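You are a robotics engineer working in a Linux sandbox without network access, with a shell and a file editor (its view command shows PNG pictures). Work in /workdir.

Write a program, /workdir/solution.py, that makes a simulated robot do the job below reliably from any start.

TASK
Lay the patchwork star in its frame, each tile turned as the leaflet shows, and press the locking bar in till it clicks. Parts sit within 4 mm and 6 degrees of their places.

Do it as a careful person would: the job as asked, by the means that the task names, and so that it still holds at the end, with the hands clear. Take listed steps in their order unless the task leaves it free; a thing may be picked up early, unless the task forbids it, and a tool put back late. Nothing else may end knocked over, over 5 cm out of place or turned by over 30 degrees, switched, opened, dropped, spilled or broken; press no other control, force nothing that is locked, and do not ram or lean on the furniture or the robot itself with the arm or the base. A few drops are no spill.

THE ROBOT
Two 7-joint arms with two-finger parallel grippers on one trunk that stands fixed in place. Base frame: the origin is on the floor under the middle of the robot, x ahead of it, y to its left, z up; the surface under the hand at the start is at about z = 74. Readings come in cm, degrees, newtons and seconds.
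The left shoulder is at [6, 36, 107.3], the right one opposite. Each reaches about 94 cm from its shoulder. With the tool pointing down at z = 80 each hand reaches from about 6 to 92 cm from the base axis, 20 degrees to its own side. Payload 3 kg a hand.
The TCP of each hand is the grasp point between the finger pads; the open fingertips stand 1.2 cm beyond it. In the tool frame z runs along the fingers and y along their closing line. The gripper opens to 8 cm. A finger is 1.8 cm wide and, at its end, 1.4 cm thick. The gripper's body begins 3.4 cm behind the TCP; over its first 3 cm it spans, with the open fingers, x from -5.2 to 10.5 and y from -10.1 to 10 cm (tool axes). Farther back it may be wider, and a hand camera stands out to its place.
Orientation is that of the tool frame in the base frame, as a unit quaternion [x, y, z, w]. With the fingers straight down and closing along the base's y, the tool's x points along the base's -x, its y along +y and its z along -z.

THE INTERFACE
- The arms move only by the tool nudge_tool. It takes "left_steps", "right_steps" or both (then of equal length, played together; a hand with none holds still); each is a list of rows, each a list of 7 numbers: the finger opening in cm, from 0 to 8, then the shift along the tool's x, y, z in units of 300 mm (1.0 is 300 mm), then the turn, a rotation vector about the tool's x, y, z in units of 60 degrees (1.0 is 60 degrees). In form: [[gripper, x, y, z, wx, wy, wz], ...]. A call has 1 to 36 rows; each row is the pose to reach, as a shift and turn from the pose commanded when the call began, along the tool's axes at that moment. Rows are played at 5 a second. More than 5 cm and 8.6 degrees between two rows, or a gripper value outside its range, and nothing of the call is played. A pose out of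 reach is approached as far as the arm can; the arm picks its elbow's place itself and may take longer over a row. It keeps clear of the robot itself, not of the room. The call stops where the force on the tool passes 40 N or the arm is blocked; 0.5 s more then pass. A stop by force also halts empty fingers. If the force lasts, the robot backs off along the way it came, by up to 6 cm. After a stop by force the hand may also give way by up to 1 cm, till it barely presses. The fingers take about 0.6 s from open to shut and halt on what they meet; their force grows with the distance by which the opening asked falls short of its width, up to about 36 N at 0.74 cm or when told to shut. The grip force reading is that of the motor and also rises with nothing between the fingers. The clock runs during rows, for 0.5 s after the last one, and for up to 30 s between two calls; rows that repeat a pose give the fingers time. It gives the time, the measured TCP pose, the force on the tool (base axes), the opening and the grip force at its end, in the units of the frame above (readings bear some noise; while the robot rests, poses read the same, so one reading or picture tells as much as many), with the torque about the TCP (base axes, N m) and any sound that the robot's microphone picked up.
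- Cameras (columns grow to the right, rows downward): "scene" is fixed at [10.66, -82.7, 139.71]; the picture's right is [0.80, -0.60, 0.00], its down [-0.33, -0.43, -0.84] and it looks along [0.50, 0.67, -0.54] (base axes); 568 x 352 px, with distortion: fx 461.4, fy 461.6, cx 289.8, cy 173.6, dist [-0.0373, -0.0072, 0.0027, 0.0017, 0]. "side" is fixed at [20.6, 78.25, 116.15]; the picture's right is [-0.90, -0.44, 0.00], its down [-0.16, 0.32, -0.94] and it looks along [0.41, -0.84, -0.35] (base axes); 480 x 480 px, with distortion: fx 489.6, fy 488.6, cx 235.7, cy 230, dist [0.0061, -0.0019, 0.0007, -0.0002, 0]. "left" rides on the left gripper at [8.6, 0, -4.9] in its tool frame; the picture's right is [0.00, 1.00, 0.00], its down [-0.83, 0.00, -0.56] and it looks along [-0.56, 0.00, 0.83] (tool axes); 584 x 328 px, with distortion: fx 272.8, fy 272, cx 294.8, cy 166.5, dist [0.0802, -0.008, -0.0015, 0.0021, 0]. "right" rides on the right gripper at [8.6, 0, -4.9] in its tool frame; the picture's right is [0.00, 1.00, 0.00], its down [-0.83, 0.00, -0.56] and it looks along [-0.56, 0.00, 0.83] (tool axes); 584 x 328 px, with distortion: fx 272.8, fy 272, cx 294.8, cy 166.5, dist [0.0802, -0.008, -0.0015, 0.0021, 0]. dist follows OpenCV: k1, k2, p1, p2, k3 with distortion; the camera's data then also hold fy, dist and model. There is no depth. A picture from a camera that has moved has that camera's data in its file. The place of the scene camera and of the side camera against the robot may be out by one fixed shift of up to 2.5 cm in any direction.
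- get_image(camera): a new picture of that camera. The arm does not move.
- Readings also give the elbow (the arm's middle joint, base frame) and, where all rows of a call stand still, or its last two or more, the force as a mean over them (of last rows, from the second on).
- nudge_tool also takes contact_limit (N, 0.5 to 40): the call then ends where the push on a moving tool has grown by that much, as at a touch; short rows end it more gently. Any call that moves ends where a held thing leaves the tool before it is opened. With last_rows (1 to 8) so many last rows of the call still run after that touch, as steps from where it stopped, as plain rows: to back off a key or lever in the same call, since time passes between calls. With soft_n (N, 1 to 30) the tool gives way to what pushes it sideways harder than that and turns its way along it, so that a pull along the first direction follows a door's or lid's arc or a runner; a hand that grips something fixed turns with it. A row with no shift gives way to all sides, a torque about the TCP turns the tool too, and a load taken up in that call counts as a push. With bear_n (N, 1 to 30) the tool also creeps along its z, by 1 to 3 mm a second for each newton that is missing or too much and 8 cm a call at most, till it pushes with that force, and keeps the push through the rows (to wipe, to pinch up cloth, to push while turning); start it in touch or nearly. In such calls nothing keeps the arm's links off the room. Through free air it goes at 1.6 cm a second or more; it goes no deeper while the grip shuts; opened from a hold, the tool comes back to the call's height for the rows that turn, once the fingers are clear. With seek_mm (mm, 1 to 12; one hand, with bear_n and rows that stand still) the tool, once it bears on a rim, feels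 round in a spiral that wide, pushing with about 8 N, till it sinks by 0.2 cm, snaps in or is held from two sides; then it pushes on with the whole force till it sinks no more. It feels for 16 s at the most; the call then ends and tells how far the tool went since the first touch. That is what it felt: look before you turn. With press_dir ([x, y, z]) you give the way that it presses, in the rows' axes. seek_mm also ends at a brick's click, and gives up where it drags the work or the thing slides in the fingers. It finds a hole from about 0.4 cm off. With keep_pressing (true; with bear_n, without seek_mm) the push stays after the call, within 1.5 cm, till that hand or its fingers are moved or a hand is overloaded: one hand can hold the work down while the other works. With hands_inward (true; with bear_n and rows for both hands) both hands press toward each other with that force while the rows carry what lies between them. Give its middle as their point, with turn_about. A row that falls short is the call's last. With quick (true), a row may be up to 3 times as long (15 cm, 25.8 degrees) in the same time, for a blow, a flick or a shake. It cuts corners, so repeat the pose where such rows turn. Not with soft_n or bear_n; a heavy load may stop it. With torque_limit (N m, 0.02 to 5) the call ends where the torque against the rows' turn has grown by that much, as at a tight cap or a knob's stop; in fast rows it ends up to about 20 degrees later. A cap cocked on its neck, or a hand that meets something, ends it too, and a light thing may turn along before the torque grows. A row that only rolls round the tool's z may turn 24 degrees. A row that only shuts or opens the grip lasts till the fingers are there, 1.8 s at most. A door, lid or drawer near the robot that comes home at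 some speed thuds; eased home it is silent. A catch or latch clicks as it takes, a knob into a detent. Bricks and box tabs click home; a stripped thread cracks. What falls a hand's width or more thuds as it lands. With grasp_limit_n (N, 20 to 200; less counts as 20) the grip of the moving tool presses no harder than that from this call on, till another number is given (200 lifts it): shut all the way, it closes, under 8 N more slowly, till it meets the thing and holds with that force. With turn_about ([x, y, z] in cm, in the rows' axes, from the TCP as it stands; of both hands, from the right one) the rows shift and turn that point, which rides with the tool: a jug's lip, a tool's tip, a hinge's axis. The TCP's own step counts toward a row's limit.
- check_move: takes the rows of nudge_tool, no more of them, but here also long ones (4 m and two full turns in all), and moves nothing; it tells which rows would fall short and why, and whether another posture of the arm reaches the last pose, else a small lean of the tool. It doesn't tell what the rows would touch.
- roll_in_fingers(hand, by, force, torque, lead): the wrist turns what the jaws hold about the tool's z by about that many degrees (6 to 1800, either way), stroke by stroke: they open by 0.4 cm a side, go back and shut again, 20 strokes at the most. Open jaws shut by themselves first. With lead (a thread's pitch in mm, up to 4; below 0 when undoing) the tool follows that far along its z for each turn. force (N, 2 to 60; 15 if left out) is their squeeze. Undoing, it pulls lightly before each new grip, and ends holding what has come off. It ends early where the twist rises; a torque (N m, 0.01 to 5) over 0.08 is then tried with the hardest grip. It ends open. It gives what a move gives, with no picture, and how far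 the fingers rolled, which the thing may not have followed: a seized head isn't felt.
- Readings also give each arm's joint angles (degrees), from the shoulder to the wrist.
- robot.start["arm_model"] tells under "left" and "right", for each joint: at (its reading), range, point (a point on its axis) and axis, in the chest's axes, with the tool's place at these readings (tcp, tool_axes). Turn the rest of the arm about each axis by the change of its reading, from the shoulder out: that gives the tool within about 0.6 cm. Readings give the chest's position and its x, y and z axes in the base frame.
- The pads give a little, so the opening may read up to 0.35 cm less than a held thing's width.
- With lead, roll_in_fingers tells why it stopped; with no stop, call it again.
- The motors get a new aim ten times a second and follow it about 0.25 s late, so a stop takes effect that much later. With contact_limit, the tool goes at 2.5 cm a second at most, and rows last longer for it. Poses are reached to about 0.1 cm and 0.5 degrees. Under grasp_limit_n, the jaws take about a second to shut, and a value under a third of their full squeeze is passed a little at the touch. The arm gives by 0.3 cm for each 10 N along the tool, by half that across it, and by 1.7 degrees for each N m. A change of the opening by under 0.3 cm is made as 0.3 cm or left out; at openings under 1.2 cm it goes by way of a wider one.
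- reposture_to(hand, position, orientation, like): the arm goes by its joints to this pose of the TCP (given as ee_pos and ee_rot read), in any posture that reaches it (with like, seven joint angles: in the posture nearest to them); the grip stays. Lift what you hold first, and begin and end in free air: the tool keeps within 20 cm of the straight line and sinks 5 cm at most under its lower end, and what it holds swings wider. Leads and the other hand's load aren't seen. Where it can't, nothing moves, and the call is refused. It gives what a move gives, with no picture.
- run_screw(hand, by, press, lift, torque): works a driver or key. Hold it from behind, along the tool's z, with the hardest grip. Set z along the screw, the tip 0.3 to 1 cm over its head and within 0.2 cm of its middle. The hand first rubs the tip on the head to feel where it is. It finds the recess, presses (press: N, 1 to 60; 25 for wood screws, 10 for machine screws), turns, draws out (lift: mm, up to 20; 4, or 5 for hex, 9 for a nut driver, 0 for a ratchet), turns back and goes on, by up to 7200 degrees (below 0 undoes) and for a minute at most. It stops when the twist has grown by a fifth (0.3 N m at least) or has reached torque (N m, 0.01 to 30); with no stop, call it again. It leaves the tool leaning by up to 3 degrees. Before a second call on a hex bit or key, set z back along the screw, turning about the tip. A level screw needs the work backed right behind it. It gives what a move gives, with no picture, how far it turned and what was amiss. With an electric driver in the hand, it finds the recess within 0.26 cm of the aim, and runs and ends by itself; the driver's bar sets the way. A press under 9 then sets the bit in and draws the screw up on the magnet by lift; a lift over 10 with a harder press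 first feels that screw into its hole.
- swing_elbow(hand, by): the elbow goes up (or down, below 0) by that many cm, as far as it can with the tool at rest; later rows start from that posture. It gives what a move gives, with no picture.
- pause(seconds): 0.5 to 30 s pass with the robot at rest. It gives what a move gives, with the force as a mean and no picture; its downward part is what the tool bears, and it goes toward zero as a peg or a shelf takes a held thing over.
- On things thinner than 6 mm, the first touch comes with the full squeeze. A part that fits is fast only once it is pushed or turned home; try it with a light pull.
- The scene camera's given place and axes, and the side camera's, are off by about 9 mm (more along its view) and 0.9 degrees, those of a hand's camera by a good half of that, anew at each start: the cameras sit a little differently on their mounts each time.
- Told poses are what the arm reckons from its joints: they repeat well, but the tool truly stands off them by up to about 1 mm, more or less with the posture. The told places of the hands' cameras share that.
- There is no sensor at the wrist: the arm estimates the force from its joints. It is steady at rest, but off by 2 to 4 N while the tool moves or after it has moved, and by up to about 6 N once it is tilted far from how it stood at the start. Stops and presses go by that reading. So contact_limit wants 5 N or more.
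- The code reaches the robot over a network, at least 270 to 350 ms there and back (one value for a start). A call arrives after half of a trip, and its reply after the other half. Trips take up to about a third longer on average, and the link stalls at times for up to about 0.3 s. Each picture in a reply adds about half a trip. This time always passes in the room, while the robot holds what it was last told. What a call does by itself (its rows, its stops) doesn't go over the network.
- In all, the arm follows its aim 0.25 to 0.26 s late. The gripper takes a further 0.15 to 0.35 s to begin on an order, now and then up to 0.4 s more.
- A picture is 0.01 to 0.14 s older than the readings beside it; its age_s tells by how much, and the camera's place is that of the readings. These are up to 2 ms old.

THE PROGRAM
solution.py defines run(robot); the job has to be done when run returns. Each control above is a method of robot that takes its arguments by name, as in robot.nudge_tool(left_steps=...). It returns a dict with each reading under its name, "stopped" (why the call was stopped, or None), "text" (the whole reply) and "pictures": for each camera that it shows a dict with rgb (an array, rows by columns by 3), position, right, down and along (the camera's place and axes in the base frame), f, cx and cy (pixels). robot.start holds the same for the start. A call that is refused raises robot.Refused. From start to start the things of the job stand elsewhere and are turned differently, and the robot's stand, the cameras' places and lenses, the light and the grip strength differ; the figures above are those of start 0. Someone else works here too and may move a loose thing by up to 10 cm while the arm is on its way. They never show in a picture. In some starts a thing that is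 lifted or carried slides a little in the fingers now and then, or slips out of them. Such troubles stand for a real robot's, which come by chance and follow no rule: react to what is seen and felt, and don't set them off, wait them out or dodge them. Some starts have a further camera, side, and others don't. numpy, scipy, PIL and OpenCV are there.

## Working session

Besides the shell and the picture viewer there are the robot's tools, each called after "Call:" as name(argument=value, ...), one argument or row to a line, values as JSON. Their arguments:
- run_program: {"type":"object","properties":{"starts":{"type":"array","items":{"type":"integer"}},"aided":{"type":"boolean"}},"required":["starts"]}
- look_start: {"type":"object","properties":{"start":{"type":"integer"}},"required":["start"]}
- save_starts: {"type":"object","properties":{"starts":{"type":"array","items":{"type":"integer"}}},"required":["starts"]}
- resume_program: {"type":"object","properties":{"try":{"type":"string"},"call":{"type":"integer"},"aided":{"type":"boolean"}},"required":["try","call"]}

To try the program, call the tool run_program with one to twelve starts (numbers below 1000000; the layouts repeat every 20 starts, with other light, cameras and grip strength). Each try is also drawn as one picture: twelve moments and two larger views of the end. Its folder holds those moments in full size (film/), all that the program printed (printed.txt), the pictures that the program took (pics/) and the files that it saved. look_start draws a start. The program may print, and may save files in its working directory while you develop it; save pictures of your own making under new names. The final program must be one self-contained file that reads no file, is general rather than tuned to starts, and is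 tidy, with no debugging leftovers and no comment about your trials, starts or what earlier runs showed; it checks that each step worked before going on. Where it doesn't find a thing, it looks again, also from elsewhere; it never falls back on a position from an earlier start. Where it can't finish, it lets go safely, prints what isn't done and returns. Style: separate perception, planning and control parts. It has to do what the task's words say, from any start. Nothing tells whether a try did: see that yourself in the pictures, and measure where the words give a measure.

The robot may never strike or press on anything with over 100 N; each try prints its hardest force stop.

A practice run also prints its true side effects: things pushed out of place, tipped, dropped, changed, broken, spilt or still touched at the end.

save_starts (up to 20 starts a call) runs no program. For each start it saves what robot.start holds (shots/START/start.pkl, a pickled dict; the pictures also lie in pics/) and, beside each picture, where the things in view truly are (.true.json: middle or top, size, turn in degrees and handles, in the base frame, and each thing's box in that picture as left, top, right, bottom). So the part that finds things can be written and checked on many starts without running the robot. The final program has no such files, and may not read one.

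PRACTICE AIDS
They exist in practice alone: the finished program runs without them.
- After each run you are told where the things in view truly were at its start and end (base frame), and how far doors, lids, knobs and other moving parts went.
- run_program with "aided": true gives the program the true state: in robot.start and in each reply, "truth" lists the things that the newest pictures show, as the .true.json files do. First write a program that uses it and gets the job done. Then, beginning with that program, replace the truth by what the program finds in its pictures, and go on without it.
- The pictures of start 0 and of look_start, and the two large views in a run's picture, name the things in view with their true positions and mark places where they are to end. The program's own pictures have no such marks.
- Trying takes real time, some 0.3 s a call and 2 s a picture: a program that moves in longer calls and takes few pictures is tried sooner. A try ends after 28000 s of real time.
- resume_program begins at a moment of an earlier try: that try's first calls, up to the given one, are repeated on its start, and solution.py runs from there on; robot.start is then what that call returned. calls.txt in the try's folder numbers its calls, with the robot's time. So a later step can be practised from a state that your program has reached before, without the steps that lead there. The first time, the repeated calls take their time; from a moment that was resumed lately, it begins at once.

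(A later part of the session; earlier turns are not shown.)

```bash
cd /workdir; cat dev/src/38_scene.py dev/src/72_workplace.py; cat dev/t56.py; cat dev/lib.py
```

```text
# =============================================================================
# Perception: the scene as the pictures have shown it so far
# =============================================================================
SEARCH_XS, SEARCH_YS = (30.0, 105.0), (-80.0, 65.0)
TRACKING = np.array([0.6, 0.6, 0.3, 4.0, 4.0, 8.0])
FRAME_TRACKING = np.array([0.2, 0.2, 0.02, 0.05, 0.05, 0.6])
FRAME_FLOOR = Box.spanning((FRAME_NEAR, FRAME_INNER), (-FRAME_INNER, FRAME_INNER), (-FRAME_BASE, 0))


def window(point, radius):
    return (point[0] - radius, point[0] + radius), (point[1] - radius, point[1] + radius)


def slid_to(p, view, z):
    """A pose slid along the view's line of sight to a height."""
    way = p[:3, 3] - view.eye
    return shift(*(way * (z - p[2, 3]) / way[2])) @ p


class Scene:
    def __init__(self):
        self.table_z = TABLE_Z
        self.frame = self.leaflet = self.mat = self.tray = self.bar = None
        self.rests = []
        self.loose = []
        self.laid = {}

    @property
    def tile_top_z(self):
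        return self.table_z + MAT_THICKNESS + TILE_HEIGHT

    @property
    def floor_z(self):
        return self.table_z + MAT_THICKNESS + FRAME_BASE

    def laid_boxes(self):
        return [Box(self.frame @ p, TILE_HALF) for p in self.laid.values()]

    def leaflet_boxes(self):
        return [] if self.leaflet is None else leaflet_boxes(self.leaflet)

    def screens(self):
        """What hides the table from the cameras, and may itself look like tiles."""
        return self.leaflet_boxes() + self.laid_boxes()

    def blockers(self):
        bar = [] if self.bar is None else [self.bar.box().grown(0.2)]
        return self.screens() + bar + [tile.box() for tile in self.loose]

    def bar_screens(self):
        """What hides the bar; the dark gap beside the laid tiles passes for its wood and is left out too."""
        wider = [box.grown((0.35, 0.35, 0.2)) for box in self.screens()]
        return wider + [tile.box() for tile in self.loose]

    def room(self, without=None, more=()):
        """Everything that a hand has to keep clear of."""
        boxes = [Box.spanning((0, 200), (-200, 200), (self.table_z - 10, self.table_z)), *self.rests, *more]
        boxes += [box for box in (self.mat, self.tray) if box is not None]
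        boxes += [box.grown(0.6) for box in self.leaflet_boxes()]
        if self.frame is not None:
            boxes += frame_boxes(self.frame) + self.laid_boxes()
        if self.bar is not None:
            boxes += self.bar.pegs() if without is self.bar else self.bar.boxes()
        return Solids(boxes + [tile.box() for tile in self.loose if tile is not without])

    def ground(self, point, radius=0.0):
        """The height of the level surface under a disc; None where it spans a step."""
        for box, rim in ((FRAME_FLOOR.moved(self.frame), FRAME_OUTER - FRAME_INNER), (self.mat, 0.0)):
            beyond = (abs(apply(inverse(box.pose), point)) - box.half)[:2].max()
            if beyond <= -radius:
                return box.pose[2, 3] + box.half[2]
            if beyond < radius + rim:
                return None
        return self.table_z

    def find_frame(self, views):
        """Find the frame anew; tells whether its edges bear it out, and else leaves it as it was known."""
        before, self.frame = self.frame, spot_frame(views, SEARCH_XS, SEARCH_YS, self.floor_z)
        if self.frame is not None:
            fit = fit_frame(views, self.frame, reaches=(1.0, 0.5, 0.25, 0.1), blockers=self.blockers())
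            if fit.hits(3.0) >= 16 and fit.support(3.0) > 0.55 and is_near(fit.pose, self.frame, 2.5, 8.0):
                self.frame = self.on_floor(fit.pose)
                return True
        self.frame = before
        return False

    def on_floor(self, p):
        return level_pose((*p[:2, 3], self.floor_z), yaw_of(p))

    def find_fixtures(self, views):
        """Find the frame, the leaflet, the mat and the tray; tells whether the first two were found."""
        if not self.find_frame(views):
            return False
        x, y = self.frame[:2, 3]
        leaflet = find_leaflet(views, (x + 8, x + 28), (y - 45, y + 45), self.table_z)
        self.leaflet = self.leaflet if leaflet is None else leaflet
        self.loose = [tile for tile in self.loose if not self.is_print(tile.pose)]
        self.mat = find_mat(views, SEARCH_XS, SEARCH_YS, self.table_z, self.frame, self.screens())
        self.tray = find_tray(views, SEARCH_XS, SEARCH_YS, self.table_z, self.screens()) or self.tray
        return leaflet is not None

    def find_rests(self, views):
        self.rests = find_rests(views, self.mat, self.blockers() + frame_boxes(self.frame))

    def find_bar(self, views, xs=SEARCH_XS, ys=SEARCH_YS):
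        """Find the bar on the table, in the frame or on the tiles; tells whether its whole pose is known."""
        heights = [self.table_z + 2.0] + ([self.floor_z + 1.4, self.floor_z + 2.6] if self.laid else [])
        spots = [p for p in (spot_bar(views, xs, ys, z, self.leaflet_boxes()) for z in heights) if p is not None]
        seat = bar_seats(self.frame)[0] @ shift(z=0.2)
        starts = spots + ([self.bar.pose] if self.bar else [])
        starts += [seat] if any(separation(p, seat)[0] < 3.0 for p in starts) else []
        fit = locate_bar(views, starts, self.bar_screens())
        self.bar = Bar(fit.pose) if fit else Bar(spots[0]) if spots else None
        return fit is not None

    def find_tiles(self, views, cameras):
        """Find the loose tiles in many views and, by them, the seats of the cameras."""
        sightings = gather_tiles(views, SEARCH_XS, SEARCH_YS, self.tile_top_z, self.screens())
        sightings = {tile: seen for tile, seen in sightings.items() if self.is_loose(tile, seen[0].view)}
        if cameras:
            self.table_z = calibrate(sightings, cameras, self.table_z)
        self.loose = list(sightings)
        for tile in self.loose:
            if len(sightings[tile]) == 1 or not cameras:
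                self.settle(tile, sightings[tile][0].view)

    def is_loose(self, tile, view):
        """Whether a tile that a view shows can lie like that, and is neither a laid one nor a picture of one."""
        if not -1.8 < tile.pose[2, 3] - TILE_HALF[2] - self.table_z < 6.0 or tilt_of(tile.pose) > 55:
            return False
        if self.is_print(slid_to(tile.pose, view, self.table_z + TILE_HALF[2])):
            return False
        level = slid_to(tile.pose, view, self.floor_z + TILE_HALF[2])
        twins = [Tile(cell.kind, self.frame @ p) for cell, p in self.laid.items() if cell.kind == tile.kind]
        return not any(is_near(level, turned_like(twin, level), 1.2, 15.0) for twin in twins)

    def is_print(self, p):
        """Whether what passes for a tile at this pose is a part of the leaflet."""
        if self.leaflet is None:
            return False
        behind, aside, _ = apply(inverse(self.leaflet @ turn(Y, LEAFLET_LEAN)), p[:3, 3])
        return behind > -0.8 and abs(aside) < LEAFLET_WIDTH / 2 + 0.5

    def settle(self, tile, view):
        """One view leaves a tile's distance unsure: bring it to rest on what is under it."""
        middle = tile.pose[:3, 3]
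        ground = self.ground(middle)
        if ground is not None and tilt_of(tile.pose) < 6 and middle[2] < ground + TILE_HALF[2] + 0.8:
            flat = level_pose(slid_to(tile.pose, view, ground + TILE_HALF[2])[:3, 3], yaw_of(tile.pose))
            fit = fit_tile(view, Tile(tile.kind, flat), FLAT, (0.3, 0.15))
            if fit.support() > 0.85:
                tile.pose = fit.pose
                return
        corners = tile.box().corners()
        lowest = corners[np.argmin(corners[:, 2])]
        ground = self.ground(lowest, 0.6)
        if ground is not None and tilt_of(tile.pose) > 8 and abs(ground - lowest[2]) < 0.6:
            tile.pose = slid_to(tile.pose, view, middle[2] + ground - lowest[2])

    def track_tile(self, tile, view):
        """Bring a tile's pose up to date; False if the view doesn't show it there."""
        for spread in (FLAT, TRACKING) if tilt_of(tile.pose) < 0.5 else (TRACKING,):
            fit = fit_tile(view, tile, spread)
            if confirms(view, tile.kind, fit):
                tile.pose = fit.pose
                if spread is not FLAT:
                    self.settle(tile, view)
                return True
        return False

    def update_tiles(self, view, around, radius):
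        """Bring the loose tiles near a point up to date with a view."""
        due = [tile for tile in self.loose if np.linalg.norm((tile.pose[:3, 3] - around)[:2]) < radius
               and shows_tile(view, tile.pose, self.screens())]
        seen = [tile for tile in due if self.track_tile(tile, view)]
        self.loose = [tile for tile in self.loose if tile in seen or tile not in due]
        known = self.screens() + [tile.box() for tile in seen]
        found = [tile for tile, _ in detect_tiles(view, *window(around, radius + 4), self.tile_top_z, known)]
        for tile in found + self.tiles_on_top(view):
            if self.is_loose(tile, view) and not any(is_near(other.pose, tile.pose, 1.7) for other in seen):
                self.settle(tile, view)
                seen.append(self.admit(tile, [other for other in self.loose if other not in seen]))

    def admit(self, tile, unseen):
        """Count a newly found tile as loose, as or instead of the unseen one that it most likely is."""
        rivals = [other for other in unseen if is_near(other.pose, tile.pose, 3.0)
                  or other.kind == tile.kind and self.missing(tile.kind) <= 0]
        if rivals:
            rival = min(rivals, key=lambda other: separation(other.pose, tile.pose)[0])
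            if rival.kind == tile.kind and is_near(rival.pose, turned_like(tile, rival.pose), 1.0, 15.0):
                rival.pose = turned_like(tile, rival.pose)
                return rival
            self.loose.remove(rival)
        self.loose.append(tile)
        return tile

    def tiles_on_top(self, view):
        """Missing tiles that have come to lie on the laid ones, or lean on them."""
        if not (self.laid and self.lacks_tiles()):
            return []
        found = detect_tiles(view, *window(self.frame[:3, 3], FRAME_OUTER + 5), self.floor_z + 1.7 * TILE_HEIGHT)
        return [tile for tile, _ in found
                if self.missing(tile.kind) > 0 and tile.pose[2, 3] > self.floor_z + TILE_HALF[2] + 0.6]

    def missing(self, kind):
        """How many tiles of a kind are neither laid nor known to lie about."""
        return (sum(cell.kind == kind and cell not in self.laid for cell in CELLS)
                - sum(tile.kind == kind for tile in self.loose))

    def lacks_tiles(self):
        return any(self.missing(kind) > 0 for kind in TILE_COLOURS)

    def track_frame(self, views, spread=FRAME_TRACKING):
        """Refine the frame's pose; False if the views show that it isn't about there any more."""
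        start, blockers = self.on_floor(self.frame), self.blockers()
        fit = fit_frame(views, start, spread, (0.3, 0.12), blockers)
        if fit.tried() < 8:
            return shows_walls(views, start, blockers)
        if fit.support() <= 0.6:
            fit = max((fit_frame(views, shift(x, y) @ start, 2 * spread, (0.5, 0.25, 0.12), blockers)
                       for x, y in itertools.product((0.0, -0.5, 0.5), repeat=2)), key=Fit.hits)
        if fit.support() > 0.6 and is_near(fit.pose, start, 1.5, 5.0) and shows_walls(views, fit.pose, blockers):
            self.frame = self.on_floor(fit.pose)
            return True
        return False

    def add_laid(self, cell, p):
        self.laid[cell] = p
        self.loose = [tile for tile in self.loose if separation(tile.pose, self.frame @ p)[0] > 1.7]

    def is_covered(self, cell, view):
        """Whether a loose tile hides some of a laid one from a view."""
        top = apply(self.frame @ self.laid[cell], np.concatenate(FACE_POINTS))
        return any(tile.box().grown(0.3).blocks(view.eye, top).any() for tile in self.loose)

    def take_back(self, first):
        """Count the laid tiles from a cell on as loose again."""
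        for cell in CELLS[CELLS.index(first):]:
            if cell in self.laid:
                self.loose.append(Tile(cell.kind, self.frame @ self.laid.pop(cell)))

    def measure_laid(self, view, cell, expected):
        """A tile's pose in the frame, looked for near an expected one; None if it isn't there."""
        fit = fit_tile(view, Tile(cell.kind, self.frame @ expected), FLAT, (0.7, 0.3, 0.12))
        if fit.hits() >= 6 and (print_match(view, cell.kind, fit.pose) or 0) > 0.55:
            return inverse(self.frame) @ fit.pose
        return None


# =============================================================================
# Control: moving about and looking round
# =============================================================================
SURVEY_HEIGHT = 30.0   # over the table; the fingers then pass above everything on it
SURVEY_STOPS = ((46, 12), (70, 16), (70, 42), (52, 40))
SEARCH_SHIFTS = ((0, 0), (-6, 7), (5, -7))
PARKING = (45, 45)
TOUCH = 10.0           # N; a move that isn't meant to meet anything ends at this push
DRAG_FORCE = 5.0
CARRYING_PACE = 2.5
CALIBRATION_VIEWS = ((0, -20, 22), (90, 12, 19), (0, 12, 19), (-90, 15, 19), (-170, 20, 21))


class Setback(Exception):
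    """A step didn't work; the hand is empty and the step can be planned anew."""


class Lost(Setback):
    """A thing is not at hand, and the whole table has to be searched."""


class Tries:
    """The grips that were tried, so that others come first while the thing still lies there."""

    def __init__(self):
        self.tried = []

    def add(self, pick):
        self.tried.append((pick.side, pick.thing.pose, pick.grip))

    def count(self, pick):
        return sum(side == pick.side and is_near(p, pick.thing.pose, 1.5, 10.0) and is_near(grip, pick.grip, 0.1, 5.0)
                   for side, p, grip in self.tried)


class Workplace:
    """Both arms and what they know of the scene."""

    def __init__(self, robot):
        self.arms = {side: Arm(robot, side) for side in OUTWARD}
        self.reaches = {side: arm.reach for side, arm in self.arms.items()}
        self.scene = Scene()
        self.tries = Tries()
        self.dragged_from = []
        self.searches = 0

    def overhead(self, side, place, lean=0.0):
        return tool_down((place[0], OUTWARD[side] * place[1], self.scene.table_z + SURVEY_HEIGHT), 0, lean)

    def is_parked(self, side):
        return separation(self.arms[side].aim, self.overhead(side, PARKING))[0] < 2.0

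    def travel(self, arm, goal, opening=None, load=(), room=None, pace=ROW_LENGTH):
        """Take the hand, and the boxes that it carries, through free air; tells whether it got there."""
        hand = Solids(hand_boxes(max(arm.opening, opening or 0.0)) + list(load))
        clearances = (CARRY_CLEARANCE, CLEARANCE) if load else (CLEARANCE,)
        path = find_route(arm.reach, hand, room or self.scene.room(), arm.aim, goal, clearances)
        return path is not None and arm.can_follow(path) and arm.fly(path, pace, opening)

    def park(self, side, room=None):
        arm, goal = self.arms[side], self.overhead(side, PARKING)
        if self.is_parked(side) or self.travel(arm, goal, WIDE_OPEN, room=room):
            return
        arm.fly([shift(x=-3.0, y=3.0 * OUTWARD[side], z=8.0) @ arm.aim], pace=2.0)
        if not self.travel(arm, goal, WIDE_OPEN, room=room):
            arm.reposture(goal)

    @staticmethod
    def other(side):
        return "right" if side == "left" else "left"

    def use(self, side):
        """The arm of one side, with the other one out of its way."""
        self.park(self.other(side))
        return self.arms[side]

    def use_nearer(self, point):
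        return self.use(min(self.arms, key=lambda side: np.linalg.norm(point - self.reaches[side].shoulder)))

    def withdraw(self):
        """Set down whatever a hand still holds, and take both hands away."""
        for side, arm in self.arms.items():
            if arm.gap > arm.opening + 0.3:
                arm.follow([shift(z=self.scene.table_z - arm.aim[2, 3]) @ arm.aim], pace=0.5, contact_limit=TOUCH)
                arm.set_jaws(min(arm.gap + 1.0, WIDE_OPEN))
                arm.rise(4.0)
            self.park(side)

    def approach(self, picks):
        """Bring a hand to hover over the first of the picks that it gets to."""
        for pick in picks[:8]:
            self.tries.add(pick)
            if self.travel(self.use(pick.side), pick.hover, pick.opening):
                return pick
        raise Setback("the hand didn't get there")

    def look_at(self, arm, target, distance, leans=(12, 0, -12, -25), yaws=None):
        """A view of a point, turning the hand as little as it can; None if there is no way to get one."""
        if yaws is None:
            now = yaw_of(arm.aim @ turn(Y, 180))
            yaws = [now + turned for turned in (0, 30, -30, 60, -60, 90, -90, 135, -135)]
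        poses = viewing_poses(arm.reach, self.scene.room(), target, distance, yaws, leans)
        for goal in itertools.islice(poses, 3):
            if self.travel(arm, goal, WIDE_OPEN):
                return arm.look()
        return None

    def overview(self, aside=(0, 0)):
        """Pictures of the whole table from both hands."""
        views = []
        for side in sorted(self.arms, key=self.is_parked):
            arm = self.use(side)
            for stop in SURVEY_STOPS:
                if self.travel(arm, self.overhead(side, np.add(stop, aside), 15), WIDE_OPEN):
                    views.append(arm.look())
        return views

    def calibration_views(self, side):
        """Close views, from all round, of the thickest group of tiles on this arm's side."""
        arm = self.use(side)
        places = np.array([tile.pose[:3, 3] for tile in self.scene.loose])
        if not len(places):
            return []
        comfortable = np.array([58.0, 22.0 * OUTWARD[side], 0.0])
        grid = [comfortable + (x, y, self.scene.tile_top_z) for x in range(-6, 13, 3) for y in range(-12, 13, 3)]
        target = max(grid, key=lambda spot: ramp(np.linalg.norm(places - spot, axis=1), 14, 8).sum()
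                     - 0.08 * np.linalg.norm((spot - comfortable)[:2]))
        views = [self.look_at(arm, target, distance, (lean, lean - 15, lean - 30),
                              [arm.reach.heading(target) + OUTWARD[side] * roll])
                 for roll, lean, distance in CALIBRATION_VIEWS]
        return [view for view in views if view is not None]

    def survey(self):
        """Find everything, and calibrate the hands' cameras on the tiles."""
        scene, views = self.scene, []
        for aside in SEARCH_SHIFTS:
            views += self.overview(aside)
            if scene.find_fixtures(views):
                break
        if scene.frame is None:
            raise Setback("the frame was not found")
        scene.find_tiles(views, [])
        close = [view for side in sorted(self.arms, key=self.is_parked) for view in self.calibration_views(side)]
        scene.find_tiles(views + close, [arm.camera for arm in self.arms.values()])
        confirmed = scene.find_fixtures(views) and scene.track_frame(views + close)
        scene.find_bar(views)
        scene.find_rests(views)
        if not confirmed:
            self.search()

    def search(self):
        """Look over the whole table again, each time from other places."""
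        scene, views = self.scene, self.overview(SEARCH_SHIFTS[self.searches % len(SEARCH_SHIFTS)])
        self.searches += 1
        scene.find_frame(views)
        scene.find_tiles(views, [])
        scene.find_bar(views)

    def find_frame(self, arm, load=()):
        """Look for the frame from high up, past what the hand carries; tells whether it was found."""
        middle, views = self.scene.frame[:3, 3], []
        for aside in (8.0, -8.0):
            if self.travel(arm, viewing_pose(middle + aside * Y, 38.0, 0, 5), load=load, pace=CARRYING_PACE):
                views.append(arm.look())
                for box in load:
                    views[-1].hide(box.moved(views[-1].tool), 0.5)
        return self.scene.find_frame(views)

    def confirm_frame(self, arm, views):
        if not self.scene.track_frame(views):
            self.find_frame(arm)

    def drag(self, things):
        """Draw one of some things that can't be gripped into the open, with shut fingers on its top."""
        for drag in itertools.islice(plan_drags(self.scene, self.reaches, things, self.dragged_from), 6):
            arm = self.use(drag.side)
            if self.travel(arm, shift(z=2.5) @ drag.tool, 0.0):
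                arm.follow([drag.tool], pace=0.4, contact_limit=TOUCH)
                arm.bear(DRAG_FORCE)
                arm.bear(DRAG_FORCE, drag.way, contact_limit=1.5 * TOUCH)
                arm.rise(3.0)
                self.dragged_from.append(drag.thing.pose)
                drag.thing.pose = shift(*drag.way) @ drag.thing.pose
                return drag.thing
        raise Lost("no way was found to get hold of it")


exec(open('/workdir/dev/lib.py').read())
start=pickle.load(open('/workdir/shots/14/start.pkl','rb'))
R={s:Reach(start,s) for s in OUTWARD}
S={n:s for n,w,s in states('/workdir/runs/024_start74')}
sc=scene_of(S[484]); cell=CELLS[13]
print(ps(sc.frame)); print([ps(r.pose) for r in sc.rests])
for c,p in sc.laid.items(): print(c,(p-c.pose())[:2,3],wrap(yaw_of(p)-c.yaw))
print(len(laying_grips(sc,R,cell,None)))
g=flush_grips()[1]; down=sc.frame@shift(-LAY_SHORT,0,0.03)@cell.pose(LAY_PITCH)@g
room=sc.room(); H=Solids(hand_boxes(RELEASE_OPENING))
for p,h in zip(room.poses,room.halves):
    d=H.gap(Solids([Box(p,h)]),down)
    if d<0.7: print(ps(p),h,d)
import glob,os,pickle,json,sys,time
_src=''.join(open(f).read() for f in sorted(glob.glob('/workdir/dev/src/*.py')))
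open('/tmp/_all.py','w').write(_src)
exec(compile(_src,'/tmp/_all.py','exec'))
np.set_printoptions(precision=2,suppress=True,linewidth=200)
def truth(s):
    T={}
    for f in glob.glob(f'/workdir/shots/{s%20}/pics/*.true.json'):
        for t in json.load(open(f))['things']: T[tuple(t['centre'])]=t
    return list(T.values())
def xviews(run):
    cams={'left':Camera(),'right':Camera()}
    return cams,[(c,View(p,cams[c],8.0)) for c,p,_ in pickle.load(open(run+'/pics.pkl','rb')) if c in cams]
def canvas(v,sc=2):
    im=np.clip(v.rgb[:,:,::-1],0,255).astype(np.uint8).copy(); im[v.free==0]//=2
    return cv2.resize(im,None,fx=sc,fy=sc,interpolation=cv2.INTER_CUBIC)
def line(im,v,a,b,col,sc=2):
    u=(v.project(np.array([a,b]))+0.5)*sc-0.5
    if abs(u).max()<5000: cv2.line(im,tuple((u[0]*16).astype(int).tolist()),tuple((u[1]*16).astype(int).tolist()),col,1,cv2.LINE_AA,4)
def drawbox(im,v,b,col=(0,255,0),sc=2,top=False):
    c=b.corners()
    for i in range(8):
        for k in(1,2,4):
            if not i&k and (not top or i&1): line(im,v,c[i],c[i|k],col,sc)
def sheet(ims,name='sheet',cols=2,flip=True):
    ims=[i[::-1,::-1] if flip else i for i in ims]
    while len(ims)%cols: ims.append(ims[0]*0)
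    cv2.imwrite(f'/workdir/view/{name}.png',np.vstack([np.hstack(ims[i:i+cols]) for i in range(0,len(ims),cols)]))
def stream(run):
    out=[]
    with open(run+'/pics.pk','rb') as f:
        while True:
            try: out.append(pickle.load(f))
            except EOFError: return out
def views(run,corrected=True,only=None):
    cams={'left':Camera(),'right':Camera()}; S=stream(run)
    if corrected:
        for c,p,g,k in S: cams[c].correction=k
    V=[]
    for i,(c,p,g,k) in enumerate(S):
        V.append(View(p,cams[c],g) if only is None or i in only or i<18 else None)
    return cams,V
def survey(s): return views(f'/workdir/runs/{6+s//10:03d}_start{s}',False)
def scene_views(s):
    SC=pickle.load(open('/workdir/dev/scenes.pkl','rb'))[s]; cams,V=survey(s)
    for k in cams: cams[k].correction=SC['cams'][k]
    return SC,V
def states(run):
    out=[]
    with open(run+'/states.pk','rb') as f:
        while True:
            try: out.append(pickle.load(f))
            except EOFError: return out
def scene_of(S):
    sc=Scene(); B=lambda b:b and Box(*b)
    sc.table_z,sc.frame,sc.leaflet,sc.mat,sc.tray=S['tz'],S['frame'],S['leaflet'],B(S['mat']),B(S['tray'])
    sc.bar=None if S['bar'] is None else Bar(S['bar']); sc.rests=[B(r) for r in S['rests']]
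    sc.loose=[Tile(*t) for t in S['loose']]; sc.laid={CELLS[i]:p for i,p in S['laid']}
    return sc
def ps(p): return 'None' if p is None else '(%.2f %.2f %.2f y%.1f t%.1f)'%(*p[:3,3],yaw_of(p),tilt_of(p))
def bar_looks(run):
    """triples of picture numbers before each find_bar"""
    L=open(run+'/log.txt').read().split('\n'); L=L[[i for i,l in enumerate(L) if l.startswith('lock')][0]:]; pics=[]; out=[]
    for l in L:
        if ' pic ' in l: pics.append(int(l.split()[2]))
        elif l.startswith('find_bar'):
            if 2<=len(pics)<=3: out.append((pics,l))
            pics=[]
        elif not l.startswith('  #'): pics=[]
    return out
def surveys(n=8):
    """(name, uncalibrated views, cams, true-ish frame)"""
    for f in sorted(glob.glob('/tmp/surv_*.pk')):
        S,st=pickle.load(open(f,'rb')); cams={'left':Camera(),'right':Camera()}
        name=f[10:-3]
        if name=='020_start39': continue
        fr=level_pose((67.3,-9,75.8),0) if name=='022_start32' else st['frame']
        yield name,[View(p,cams[c],g) for c,p,g,k in S[:n]],cams,fr
    SC=pickle.load(open('/workdir/dev/scenes.pkl','rb'))
    for s in range(20):
        cams,V=survey(s)
        yield 'old%d'%s,V[:n],cams,SC[s]['frame']
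```

```bash
cd /workdir; cat dev/src/70_arm.py dev/src/50_reach.py dev/src/90_run.py; cat dev/debug.py dev/tail.py; ls runs
```

```text
# =============================================================================
# Control: one arm
# =============================================================================
MAX_ROWS = 36


class Arm:
    """Moves one hand along poses in the base frame and reads its senses."""

    def __init__(self, robot, side):
        self.robot, self.side = robot, side
        self.reach = Reach(robot.start, side)
        self.camera = Camera()
        self.readings = robot.start
        self.aim = self.measured
        self.opening = WIDE_OPEN
        self.sounds = []

    @property
    def measured(self):
        axes = Rotation.from_quat(self.readings[f"{self.side}_ee_rot"]).as_matrix()
        return pose(self.readings[f"{self.side}_ee_pos"], axes)

    @property
    def gap(self):
        return self.readings[f"{self.side}_finger_gap"]

    @property
    def force(self):
        return np.array(self.readings[f"{self.side}_ft_force"])

    def look(self):
        picture = self.robot.get_image(camera=self.side)["pictures"][self.side]
        return View(picture, self.camera, self.gap)

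    def steps(self, poses):
        rows, last = [], np.zeros(3)
        for p in poses:
            turned = turn_between(self.aim, p)
            last = min((turned, turned - 360 * unit(turned)), key=lambda way: np.linalg.norm(way - last))
            rows.append([self.opening, *apply(inverse(self.aim), p[:3, 3]) / 30.0, *last / 60.0])
        return {f"{self.side}_steps": np.array(rows).tolist()}

    def hindrance(self, path):
        """Ask the robot what would keep the arm from following a path; empty if nothing would."""
        picks = np.unique(np.linspace(0, len(path) - 1, MAX_ROWS).round().astype(int))
        try:
            reply = self.robot.check_move(**self.steps([path[i] for i in picks]))
        except self.robot.Refused as refusal:
            return repr(refusal)
        return "".join(str(why) for key, why in reply.items() if "would fall short" in key)

    def can_follow(self, path):
        return not self.hindrance(path)

    def follow(self, waypoints, pace=ROW_LENGTH, opening=None, rest=1, **options):
        """Move through the waypoints, `pace` cm a row; tells whether the hand went all the way."""
        if opening is not None:
            self.opening = float(opening)
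        poses, last = [], self.aim
        for waypoint in waypoints:
            distance, angle = separation(last, waypoint)
            count = max(math.ceil(distance / pace), math.ceil(angle / ROW_TURN), 1)
            poses += [blend(last, waypoint, k / count) for k in range(1, count + 1)]
            last = waypoint
        poses += [last] * rest
        while poses:
            turned = np.cumsum([separation(a, b)[1] for a, b in zip([self.aim] + poses, poses)])
            count = min(int((turned < 170).sum()), MAX_ROWS)
            part, poses = poses[:count], poses[count:]
            self.readings = self.robot.nudge_tool(**self.steps(part), **options)
            self.sounds.append(str(self.readings.get("heard", "")))
            if self.readings["stopped"]:
                self.aim = pose(self.measured[:3, 3], min(part, key=self.remoteness)[:3, :3])
                return False
            self.aim = part[-1]
        return True

    def remoteness(self, p):
        distance, angle = separation(p, self.measured)
        return distance + angle / 2

    def fly(self, waypoints, pace=ROW_LENGTH, opening=None):
        """Move through free air; there the readings tell where the hand's aim has drifted to."""
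        whole = self.follow(waypoints, pace, opening)
        distance, angle = separation(self.aim, self.measured)
        self.aim = pose((self.measured if distance > 0.12 else self.aim)[:3, 3],
                        (self.measured if angle > 0.5 else self.aim)[:3, :3])
        return whole and distance < 1.0 and angle < 4.0

    def bear(self, force, way=np.zeros(3), **options):
        """Bear down with a force, standing still or moving along a way; tells why the call ended."""
        down = self.aim[:3, :3].T @ -Z
        self.follow([shift(*way) @ self.aim], pace=0.3, rest=3, bear_n=force, press_dir=down.tolist(), **options)
        self.aim = pose(self.measured[:3, 3], self.aim[:3, :3])
        return self.readings["stopped"] or ""

    def rise(self, by, pace=1.0):
        self.fly([shift(z=by) @ self.aim], pace)

    def set_jaws(self, opening):
        self.follow([self.aim], opening=opening, rest=0)

    def reposture(self, goal):
        """Go to a pose by the joints, where the arm's posture allows no straight way."""
        try:
            self.readings = self.robot.reposture_to(
                hand=self.side, position=goal[:3, 3].tolist(),
                orientation=Rotation.from_matrix(goal[:3, :3]).as_quat().tolist(),
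                like=list(self.robot.start[f"{self.side}_joint angles"]))
        except self.robot.Refused:
            return
        self.aim = self.measured


# =============================================================================
# Planning: reach, routes and views
# =============================================================================
OUTWARD = {"left": 1, "right": -1}
ROW_LENGTH, ROW_TURN = 4.0, 8.0
CLEARANCE = 0.7
CARRY_CLEARANCE = 2.0  # leaves room for a load to slide down in the fingers
DETOURS = ((0, 0), (1.5, 0), (4, 0), (1.5, 6), (4, 12), (10, 6), (10, 20))   # how far up, how far back


class Reach:
    """A plain model of one arm: how far it stretches and how far its wrist rolls."""

    def __init__(self, start, side):
        model = start["arm_model"][side]
        chest = pose(start["chest position"], np.array(start["chest axes"]).T)
        joints = apply(chest, model["point"])
        tool = chest @ pose(model["tcp"], np.array(model["tool_axes"]).T)
        wrist = apply(inverse(tool), joints[5])
        self.shoulder = joints[0]
        self.length = np.linalg.norm(joints[3] - joints[0]) + np.linalg.norm(joints[5] - joints[3])
        self.wrist_back, self.wrist_offset = -wrist[2], np.linalg.norm(wrist[:2])
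        sense = -np.sign(chest[:3, :3] @ model["axis"][6] @ tool[:3, 2])
        self.rolls = np.sort(sense * np.array(model["range"][6]))

    def posture(self, p):
        """The stretch from shoulder to wrist, and the wrist's roll, for a tool pose."""
        way = apply(p, -self.wrist_back * Z) - self.shoulder
        outward = unit(way - (way @ p[:3, 2]) * p[:3, 2])
        roll = math.degrees(math.atan2(-outward @ p[:3, 1], -outward @ p[:3, 0]))
        middle = self.rolls.mean()
        return np.linalg.norm(way - self.wrist_offset * outward), middle + wrap(roll - middle)

    def allows(self, p, slack=1.0):
        stretch, roll = self.posture(p)
        return (stretch < self.length - 0.8 * slack
                and self.rolls[0] + 4 * slack < roll < self.rolls[1] - 4 * slack)

    def heading(self, point):
        return bearing(point - self.shoulder)

    def coordinates(self, p):
        """Position, tilt and yaw of a tool pose, with the yaw counted the way the wrist turns."""
        swing = np.cross(-Z, p[:3, 2])
        tilt = unit(swing) * math.degrees(math.atan2(np.linalg.norm(swing), -p[2, 2]))
        yaw = yaw_of(rotation(tilt, -1.0) @ p[:3, :3] @ rotation(Y, 180))
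        guess = self.heading(p[:3, 3]) + self.posture(p)[1]
        return np.concatenate([p[:3, 3], tilt, [guess + wrap(yaw - guess)]])

    def line(self, start, goal):
        """Poses from start to goal that keep the wrist within its range."""
        a, b = self.coordinates(start), self.coordinates(goal)
        count = max(np.linalg.norm((b - a)[:3]) / ROW_LENGTH, np.linalg.norm((b - a)[3:]) / ROW_TURN)
        return [pose(c[:3], rotation(c[3:6], 1.0) @ tool_down(c[:3], c[6])[:3, :3])
                for c in np.linspace(a, b, int(1.05 * count) + 2)[1:]]


def find_route(reach, hand, room, start, goal, clearances):
    """A way for the hand between two poses, direct or raised and drawn back, with the first clearance it can."""
    at_ends = min(hand.gap(room, start), hand.gap(room, goal))
    for clearance, (up, back) in itertools.product(clearances, DETOURS):
        aside = shift(x=-back, z=up)
        stops = [start, aside @ start, aside @ goal, goal] if up else [start, goal]
        path = [p for a, b in zip(stops, stops[1:]) for p in reach.line(a, b)]
        halfway = [blend(a, b, 0.5) for a, b in zip([start] + path, path)]
        if (all(reach.allows(p, 0.0) for p in path)
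                and all(hand.gap(room, p) >= min(clearance, at_ends) - 0.1 for p in path + halfway)):
            return path
    return None


def lift_for(scene, thing):
    """How far a gripped thing has to rise to pass over the laid tiles."""
    return max(scene.floor_z + TILE_HEIGHT + CARRY_CLEARANCE - thing.box().corners()[:, 2].min(), 2.0)


def viewing_pose(target, distance, yaw, lean):
    """The tool pose whose camera has the target in the part of its picture free of fingers."""
    tool = tool_down((0, 0, 0), yaw, lean)
    spot = apply(tool @ CAMERA_MOUNT, distance * unit(Z - 0.08 * Y))
    return shift(*(np.asarray(target) - spot)) @ tool


def viewing_poses(reach, room, target, distance, yaws, leans):
    """Those of the views of a target that are within reach and clear of the room."""
    hand = Solids(hand_boxes(WIDE_OPEN))
    poses = (viewing_pose(target, distance, yaw, lean) for yaw in yaws for lean in leans)
    return (p for p in poses if reach.allows(p) and hand.gap(room, p) > 1.5)


# =============================================================================
# The job
# =============================================================================
def run(robot):
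    place, locked = Workplace(robot), False
    try:
        place.survey()
        layer = TileLayer(place)
        if layer.lay_all():
            locked = BarFitter(place).lock()
            layer.review()
    except Exception as trouble:
        print(f"The work was broken off: {trouble!r}")
    place.withdraw()
    undone = [f"{cell} is not in its place" for cell in CELLS if cell not in place.scene.laid]
    undone += [] if locked else ["the locking bar has not clicked home"]
    print("Not done: " + "; ".join(undone) + "." if undone else "The star is laid and the bar has clicked home.")
# ---- dev only: logging
import pickle as _pk, time as _tm
_LOG=open('log.txt','w'); _PICS=open('pics.pk','wb'); _N=[0,0]
np.set_printoptions(precision=2,suppress=True,linewidth=220)
def log(*a): _LOG.write(' '.join(map(str,a))+'\n'); _LOG.flush()
def ps(p): return 'None' if p is None else '(%.2f %.2f %.2f y%.1f t%.1f)'%(*p[:3,3],yaw_of(p),tilt_of(p))
def ts(p): return '(%.2f %.2f %.2f y%.0f t%.0f)'%(*p[:3,3],yaw_of(p@turn(Y,180)),180-tilt_of(p))
class _Spy:
    def __init__(s,r): s.r=r; s.start=r.start; s.Refused=r.Refused
    def __getattr__(s,k):
        f=getattr(s.r,k)
        def g(**kw):
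            _N[1]+=1; o=f(**kw)
            if k=='check_move' and any('short' in x for x in o): log('  #%d check'%_N[1],o['text'][:400].replace('\n',' | '))
            return o
        return g
_look=Arm.look
def _look2(self):
    picture=self.robot.get_image(camera=self.side)['pictures'][self.side]
    _pk.dump((self.side,picture,self.gap,self.camera.correction),_PICS); _PICS.flush()
    log('  #%d pic %d'%(_N[1],_N[0]),self.side); _N[0]+=1
    return View(picture,self.camera,self.gap)
Arm.look=_look2
_follow=Arm.follow
def _follow2(self,waypoints,*a,**k):
    goal=waypoints[-1]; r=_follow(self,waypoints,*a,**k); R=self.readings; m=self.measured
    log('  #%d %.0fs'%(_N[1],R['clock']),self.side[0],ts(goal),'e',m[:3,3]-goal[:3,3],'%.1f'%separation(m,goal)[1],'F',self.force,'gap %.2f/%.1f'%(self.gap,self.opening),'q7 %.0f/%.0f'%(R[self.side+'_joint angles'][6],self.reach.posture(m)[1]),(R['stopped'] or '')[:110],R.get('heard',''))
    return r
Arm.follow=_follow2
def _wrap(owner,name,before=None,after=None):
    f=getattr(owner,name) if owner else globals()[name]
    def g(*a,**k):
        if before: log(name,before(*a,**k))
        r=f(*a,**k)
        if after: log(name,'->',after(r,*a,**k))
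        return r
    setattr(owner,name,g) if owner else globals().__setitem__(name,g)
def _dump(sc): return 'tz %.2f frame %s leaflet %s bar %s\n'%(sc.table_z,ps(sc.frame),ps(sc.leaflet),ps(sc.bar and sc.bar.pose))+' '.join(t.kind[:3]+ps(t.pose) for t in sc.loose)
def _held(p): return 'None' if p is None else '%s z-axis %s x-axis %s'%(p[:3,3],p[:3,2],p[:3,0])
_wrap(Workplace,'survey',after=lambda r,s:_dump(s.scene))
_wrap(Workplace,'search',after=lambda r,s,*a,**k:_dump(s.scene))
_wrap(Workplace,'travel',after=None)
_wrap(TileLayer,'bring_tile',before=lambda s,c:'======== %s'%c)
_wrap(Workplace,'approach',after=lambda p,*a:'%s %s %s cost %.1f open %.1f grip %s'%(p.side,getattr(p.thing,'kind','bar'),ps(p.thing.pose),p.cost,p.opening,p.grip[:3,3]))
_wrap(Scene,'find_bar',after=lambda r,s,*a:'%s %s'%(r,s.bar and _held(s.bar.pose)))
_wrap(TileLayer,'set_aside',before=lambda *a:'')
_wrap(Scene,'update_tiles',after=lambda r,s,v,c,rad:' '.join(t.kind[:3]+ps(t.pose) for t in s.loose if np.linalg.norm((t.pose[:3,3]-c)[:2])<rad+4))
_wrap(None,'measure_held',after=lambda r,v,k,e:_held(r)+' was '+_held(e))
_wrap(Scene,'track_frame',after=lambda r,s,*v:'%s %s'%(r,ps(s.frame)))
_wrap(Scene,'measure_laid',after=lambda r,s,v,c,e:'None' if r is None else 'off %s %.1f'%((r-c.pose())[:2,3],wrap(yaw_of(r)-c.yaw)))
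_print=print
def print(*a): log('PRINT',*a); _print(*a)
def _b(b): return None if b is None else (b.pose,b.half)
def _state(place,**more):
    sc=place.scene
    return dict(tz=sc.table_z,frame=sc.frame,leaflet=sc.leaflet,mat=_b(sc.mat),tray=_b(sc.tray),bar=sc.bar and sc.bar.pose,rests=[_b(r) for r in sc.rests],
        loose=[(t.kind,t.pose) for t in sc.loose],laid=[(CELLS.index(c),p) for c,p in sc.laid.items()],
        arms={k:(a.aim,a.opening,a.camera.correction,a.camera.greys) for k,a in place.arms.items()},**more)
_ST=open('states.pk','wb')
def _save(place,what,**more):
    _pk.dump((_N[1],what,_state(place,**more)),_ST); _ST.flush(); return 'STATE #%d'%_N[1]
def _restore(robot,S):
    place=Workplace(robot); sc=place.scene; B=lambda b:b and Box(*b)
    sc.table_z,sc.frame,sc.leaflet,sc.mat,sc.tray=S['tz'],S['frame'],S['leaflet'],B(S['mat']),B(S['tray'])
    sc.bar=None if S['bar'] is None else Bar(S['bar']); sc.rests=[B(r) for r in S['rests']]
    sc.loose=[Tile(*t) for t in S['loose']]; sc.laid={CELLS[i]:p for i,p in S['laid']}
    for k,a in place.arms.items(): a.aim,a.opening,a.camera.correction,a.camera.greys=S['arms'][k]
    return place
_wrap(TileLayer,'work_at',before=lambda s,c:_save(s.place,'fill',cell=CELLS.index(c)))
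_wrap(BarFitter,'lock',before=lambda s:_save(s.place,'lock'))
_wrap(BarFitter,'fit',before=lambda s,a,h:_save(s.place,'fit',side=a.side,held=h)+' '+_held(h))
_wrap(BarFitter,'press',before=lambda s:_save(s.place,'press'))
_wrap(BarFitter,'find',after=lambda r,s:'pegs %s %s'%tuple(peg_offsets(s.scene)))
_wrap(BarFitter,'insert',before=lambda s,a,h,d,w:ts(d),after=lambda r,*a:r)
_wrap(BarFitter,'put_down',before=lambda *a:'')
_wrap(Workplace,'drag',before=lambda *a:'')
_wrap(None,'measure_held_bar',after=lambda r,v,e:_held(r))
_wrap(None,'fit_presented_bar',after=lambda r,v,e,*b:'%d %.2f %s %s'%(r.hits(),r.support(),(inverse(e)@r.pose)[:3,3],turn_between(e,r.pose)))
_wrap(BarFitter,'rub',before=lambda s,a:a)
_wrap(TileLayer,'review',after=lambda r,s:[str(c) for c in r])
def print(*a):
    import traceback
    log('PRINT',*a); _print(*a)
    if 'broken off' in str(a[0]): log(traceback.format_exc())
_wrap(Workplace,'find_frame',after=lambda r,s,*a:'%s %s'%(r,ps(s.scene.frame)))
_run=run
def run(robot):
    try: _run(_Spy(robot))
    except Exception:
        import traceback; log(traceback.format_exc()); _print('EXC',traceback.format_exc()[-300:])
002_start1
003_start0
004_start0
004_start10
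004_start16
004_start17
004_start19
004_start5
005_start5
006_start0
006_start1
006_start2
006_start3
006_start4
006_start5
006_start6
006_start7
006_start8
006_start9
007_start10
007_start11
007_start12
007_start13
007_start14
007_start15
007_start16
007_start17
007_start18
007_start19
008_start0
008_start7
009_start1
009_start14
009_start16
009_start19
009_start6
009_start9
012_start12
012_start16
012_start3
012_start9
019_start20
019_start21
019_start22
019_start24
019_start25
019_start26
019_start27
019_start28
019_start30
019_start39
020_start39
021_start39
022_start23
022_start29
022_start31
022_start32
022_start33
022_start34
022_start35
022_start36
022_start37
022_start38
022_start48
022_start59
023_start32
023_start33
023_start35
023_start60
023_start61
023_start62
023_start63
023_start64
023_start65
023_start66
023_start67
023_start68
024_start69
024_start70
024_start71
024_start72
024_start73
024_start74
024_start75
024_start76
024_start77
024_start78
024_start79
024_start80
```

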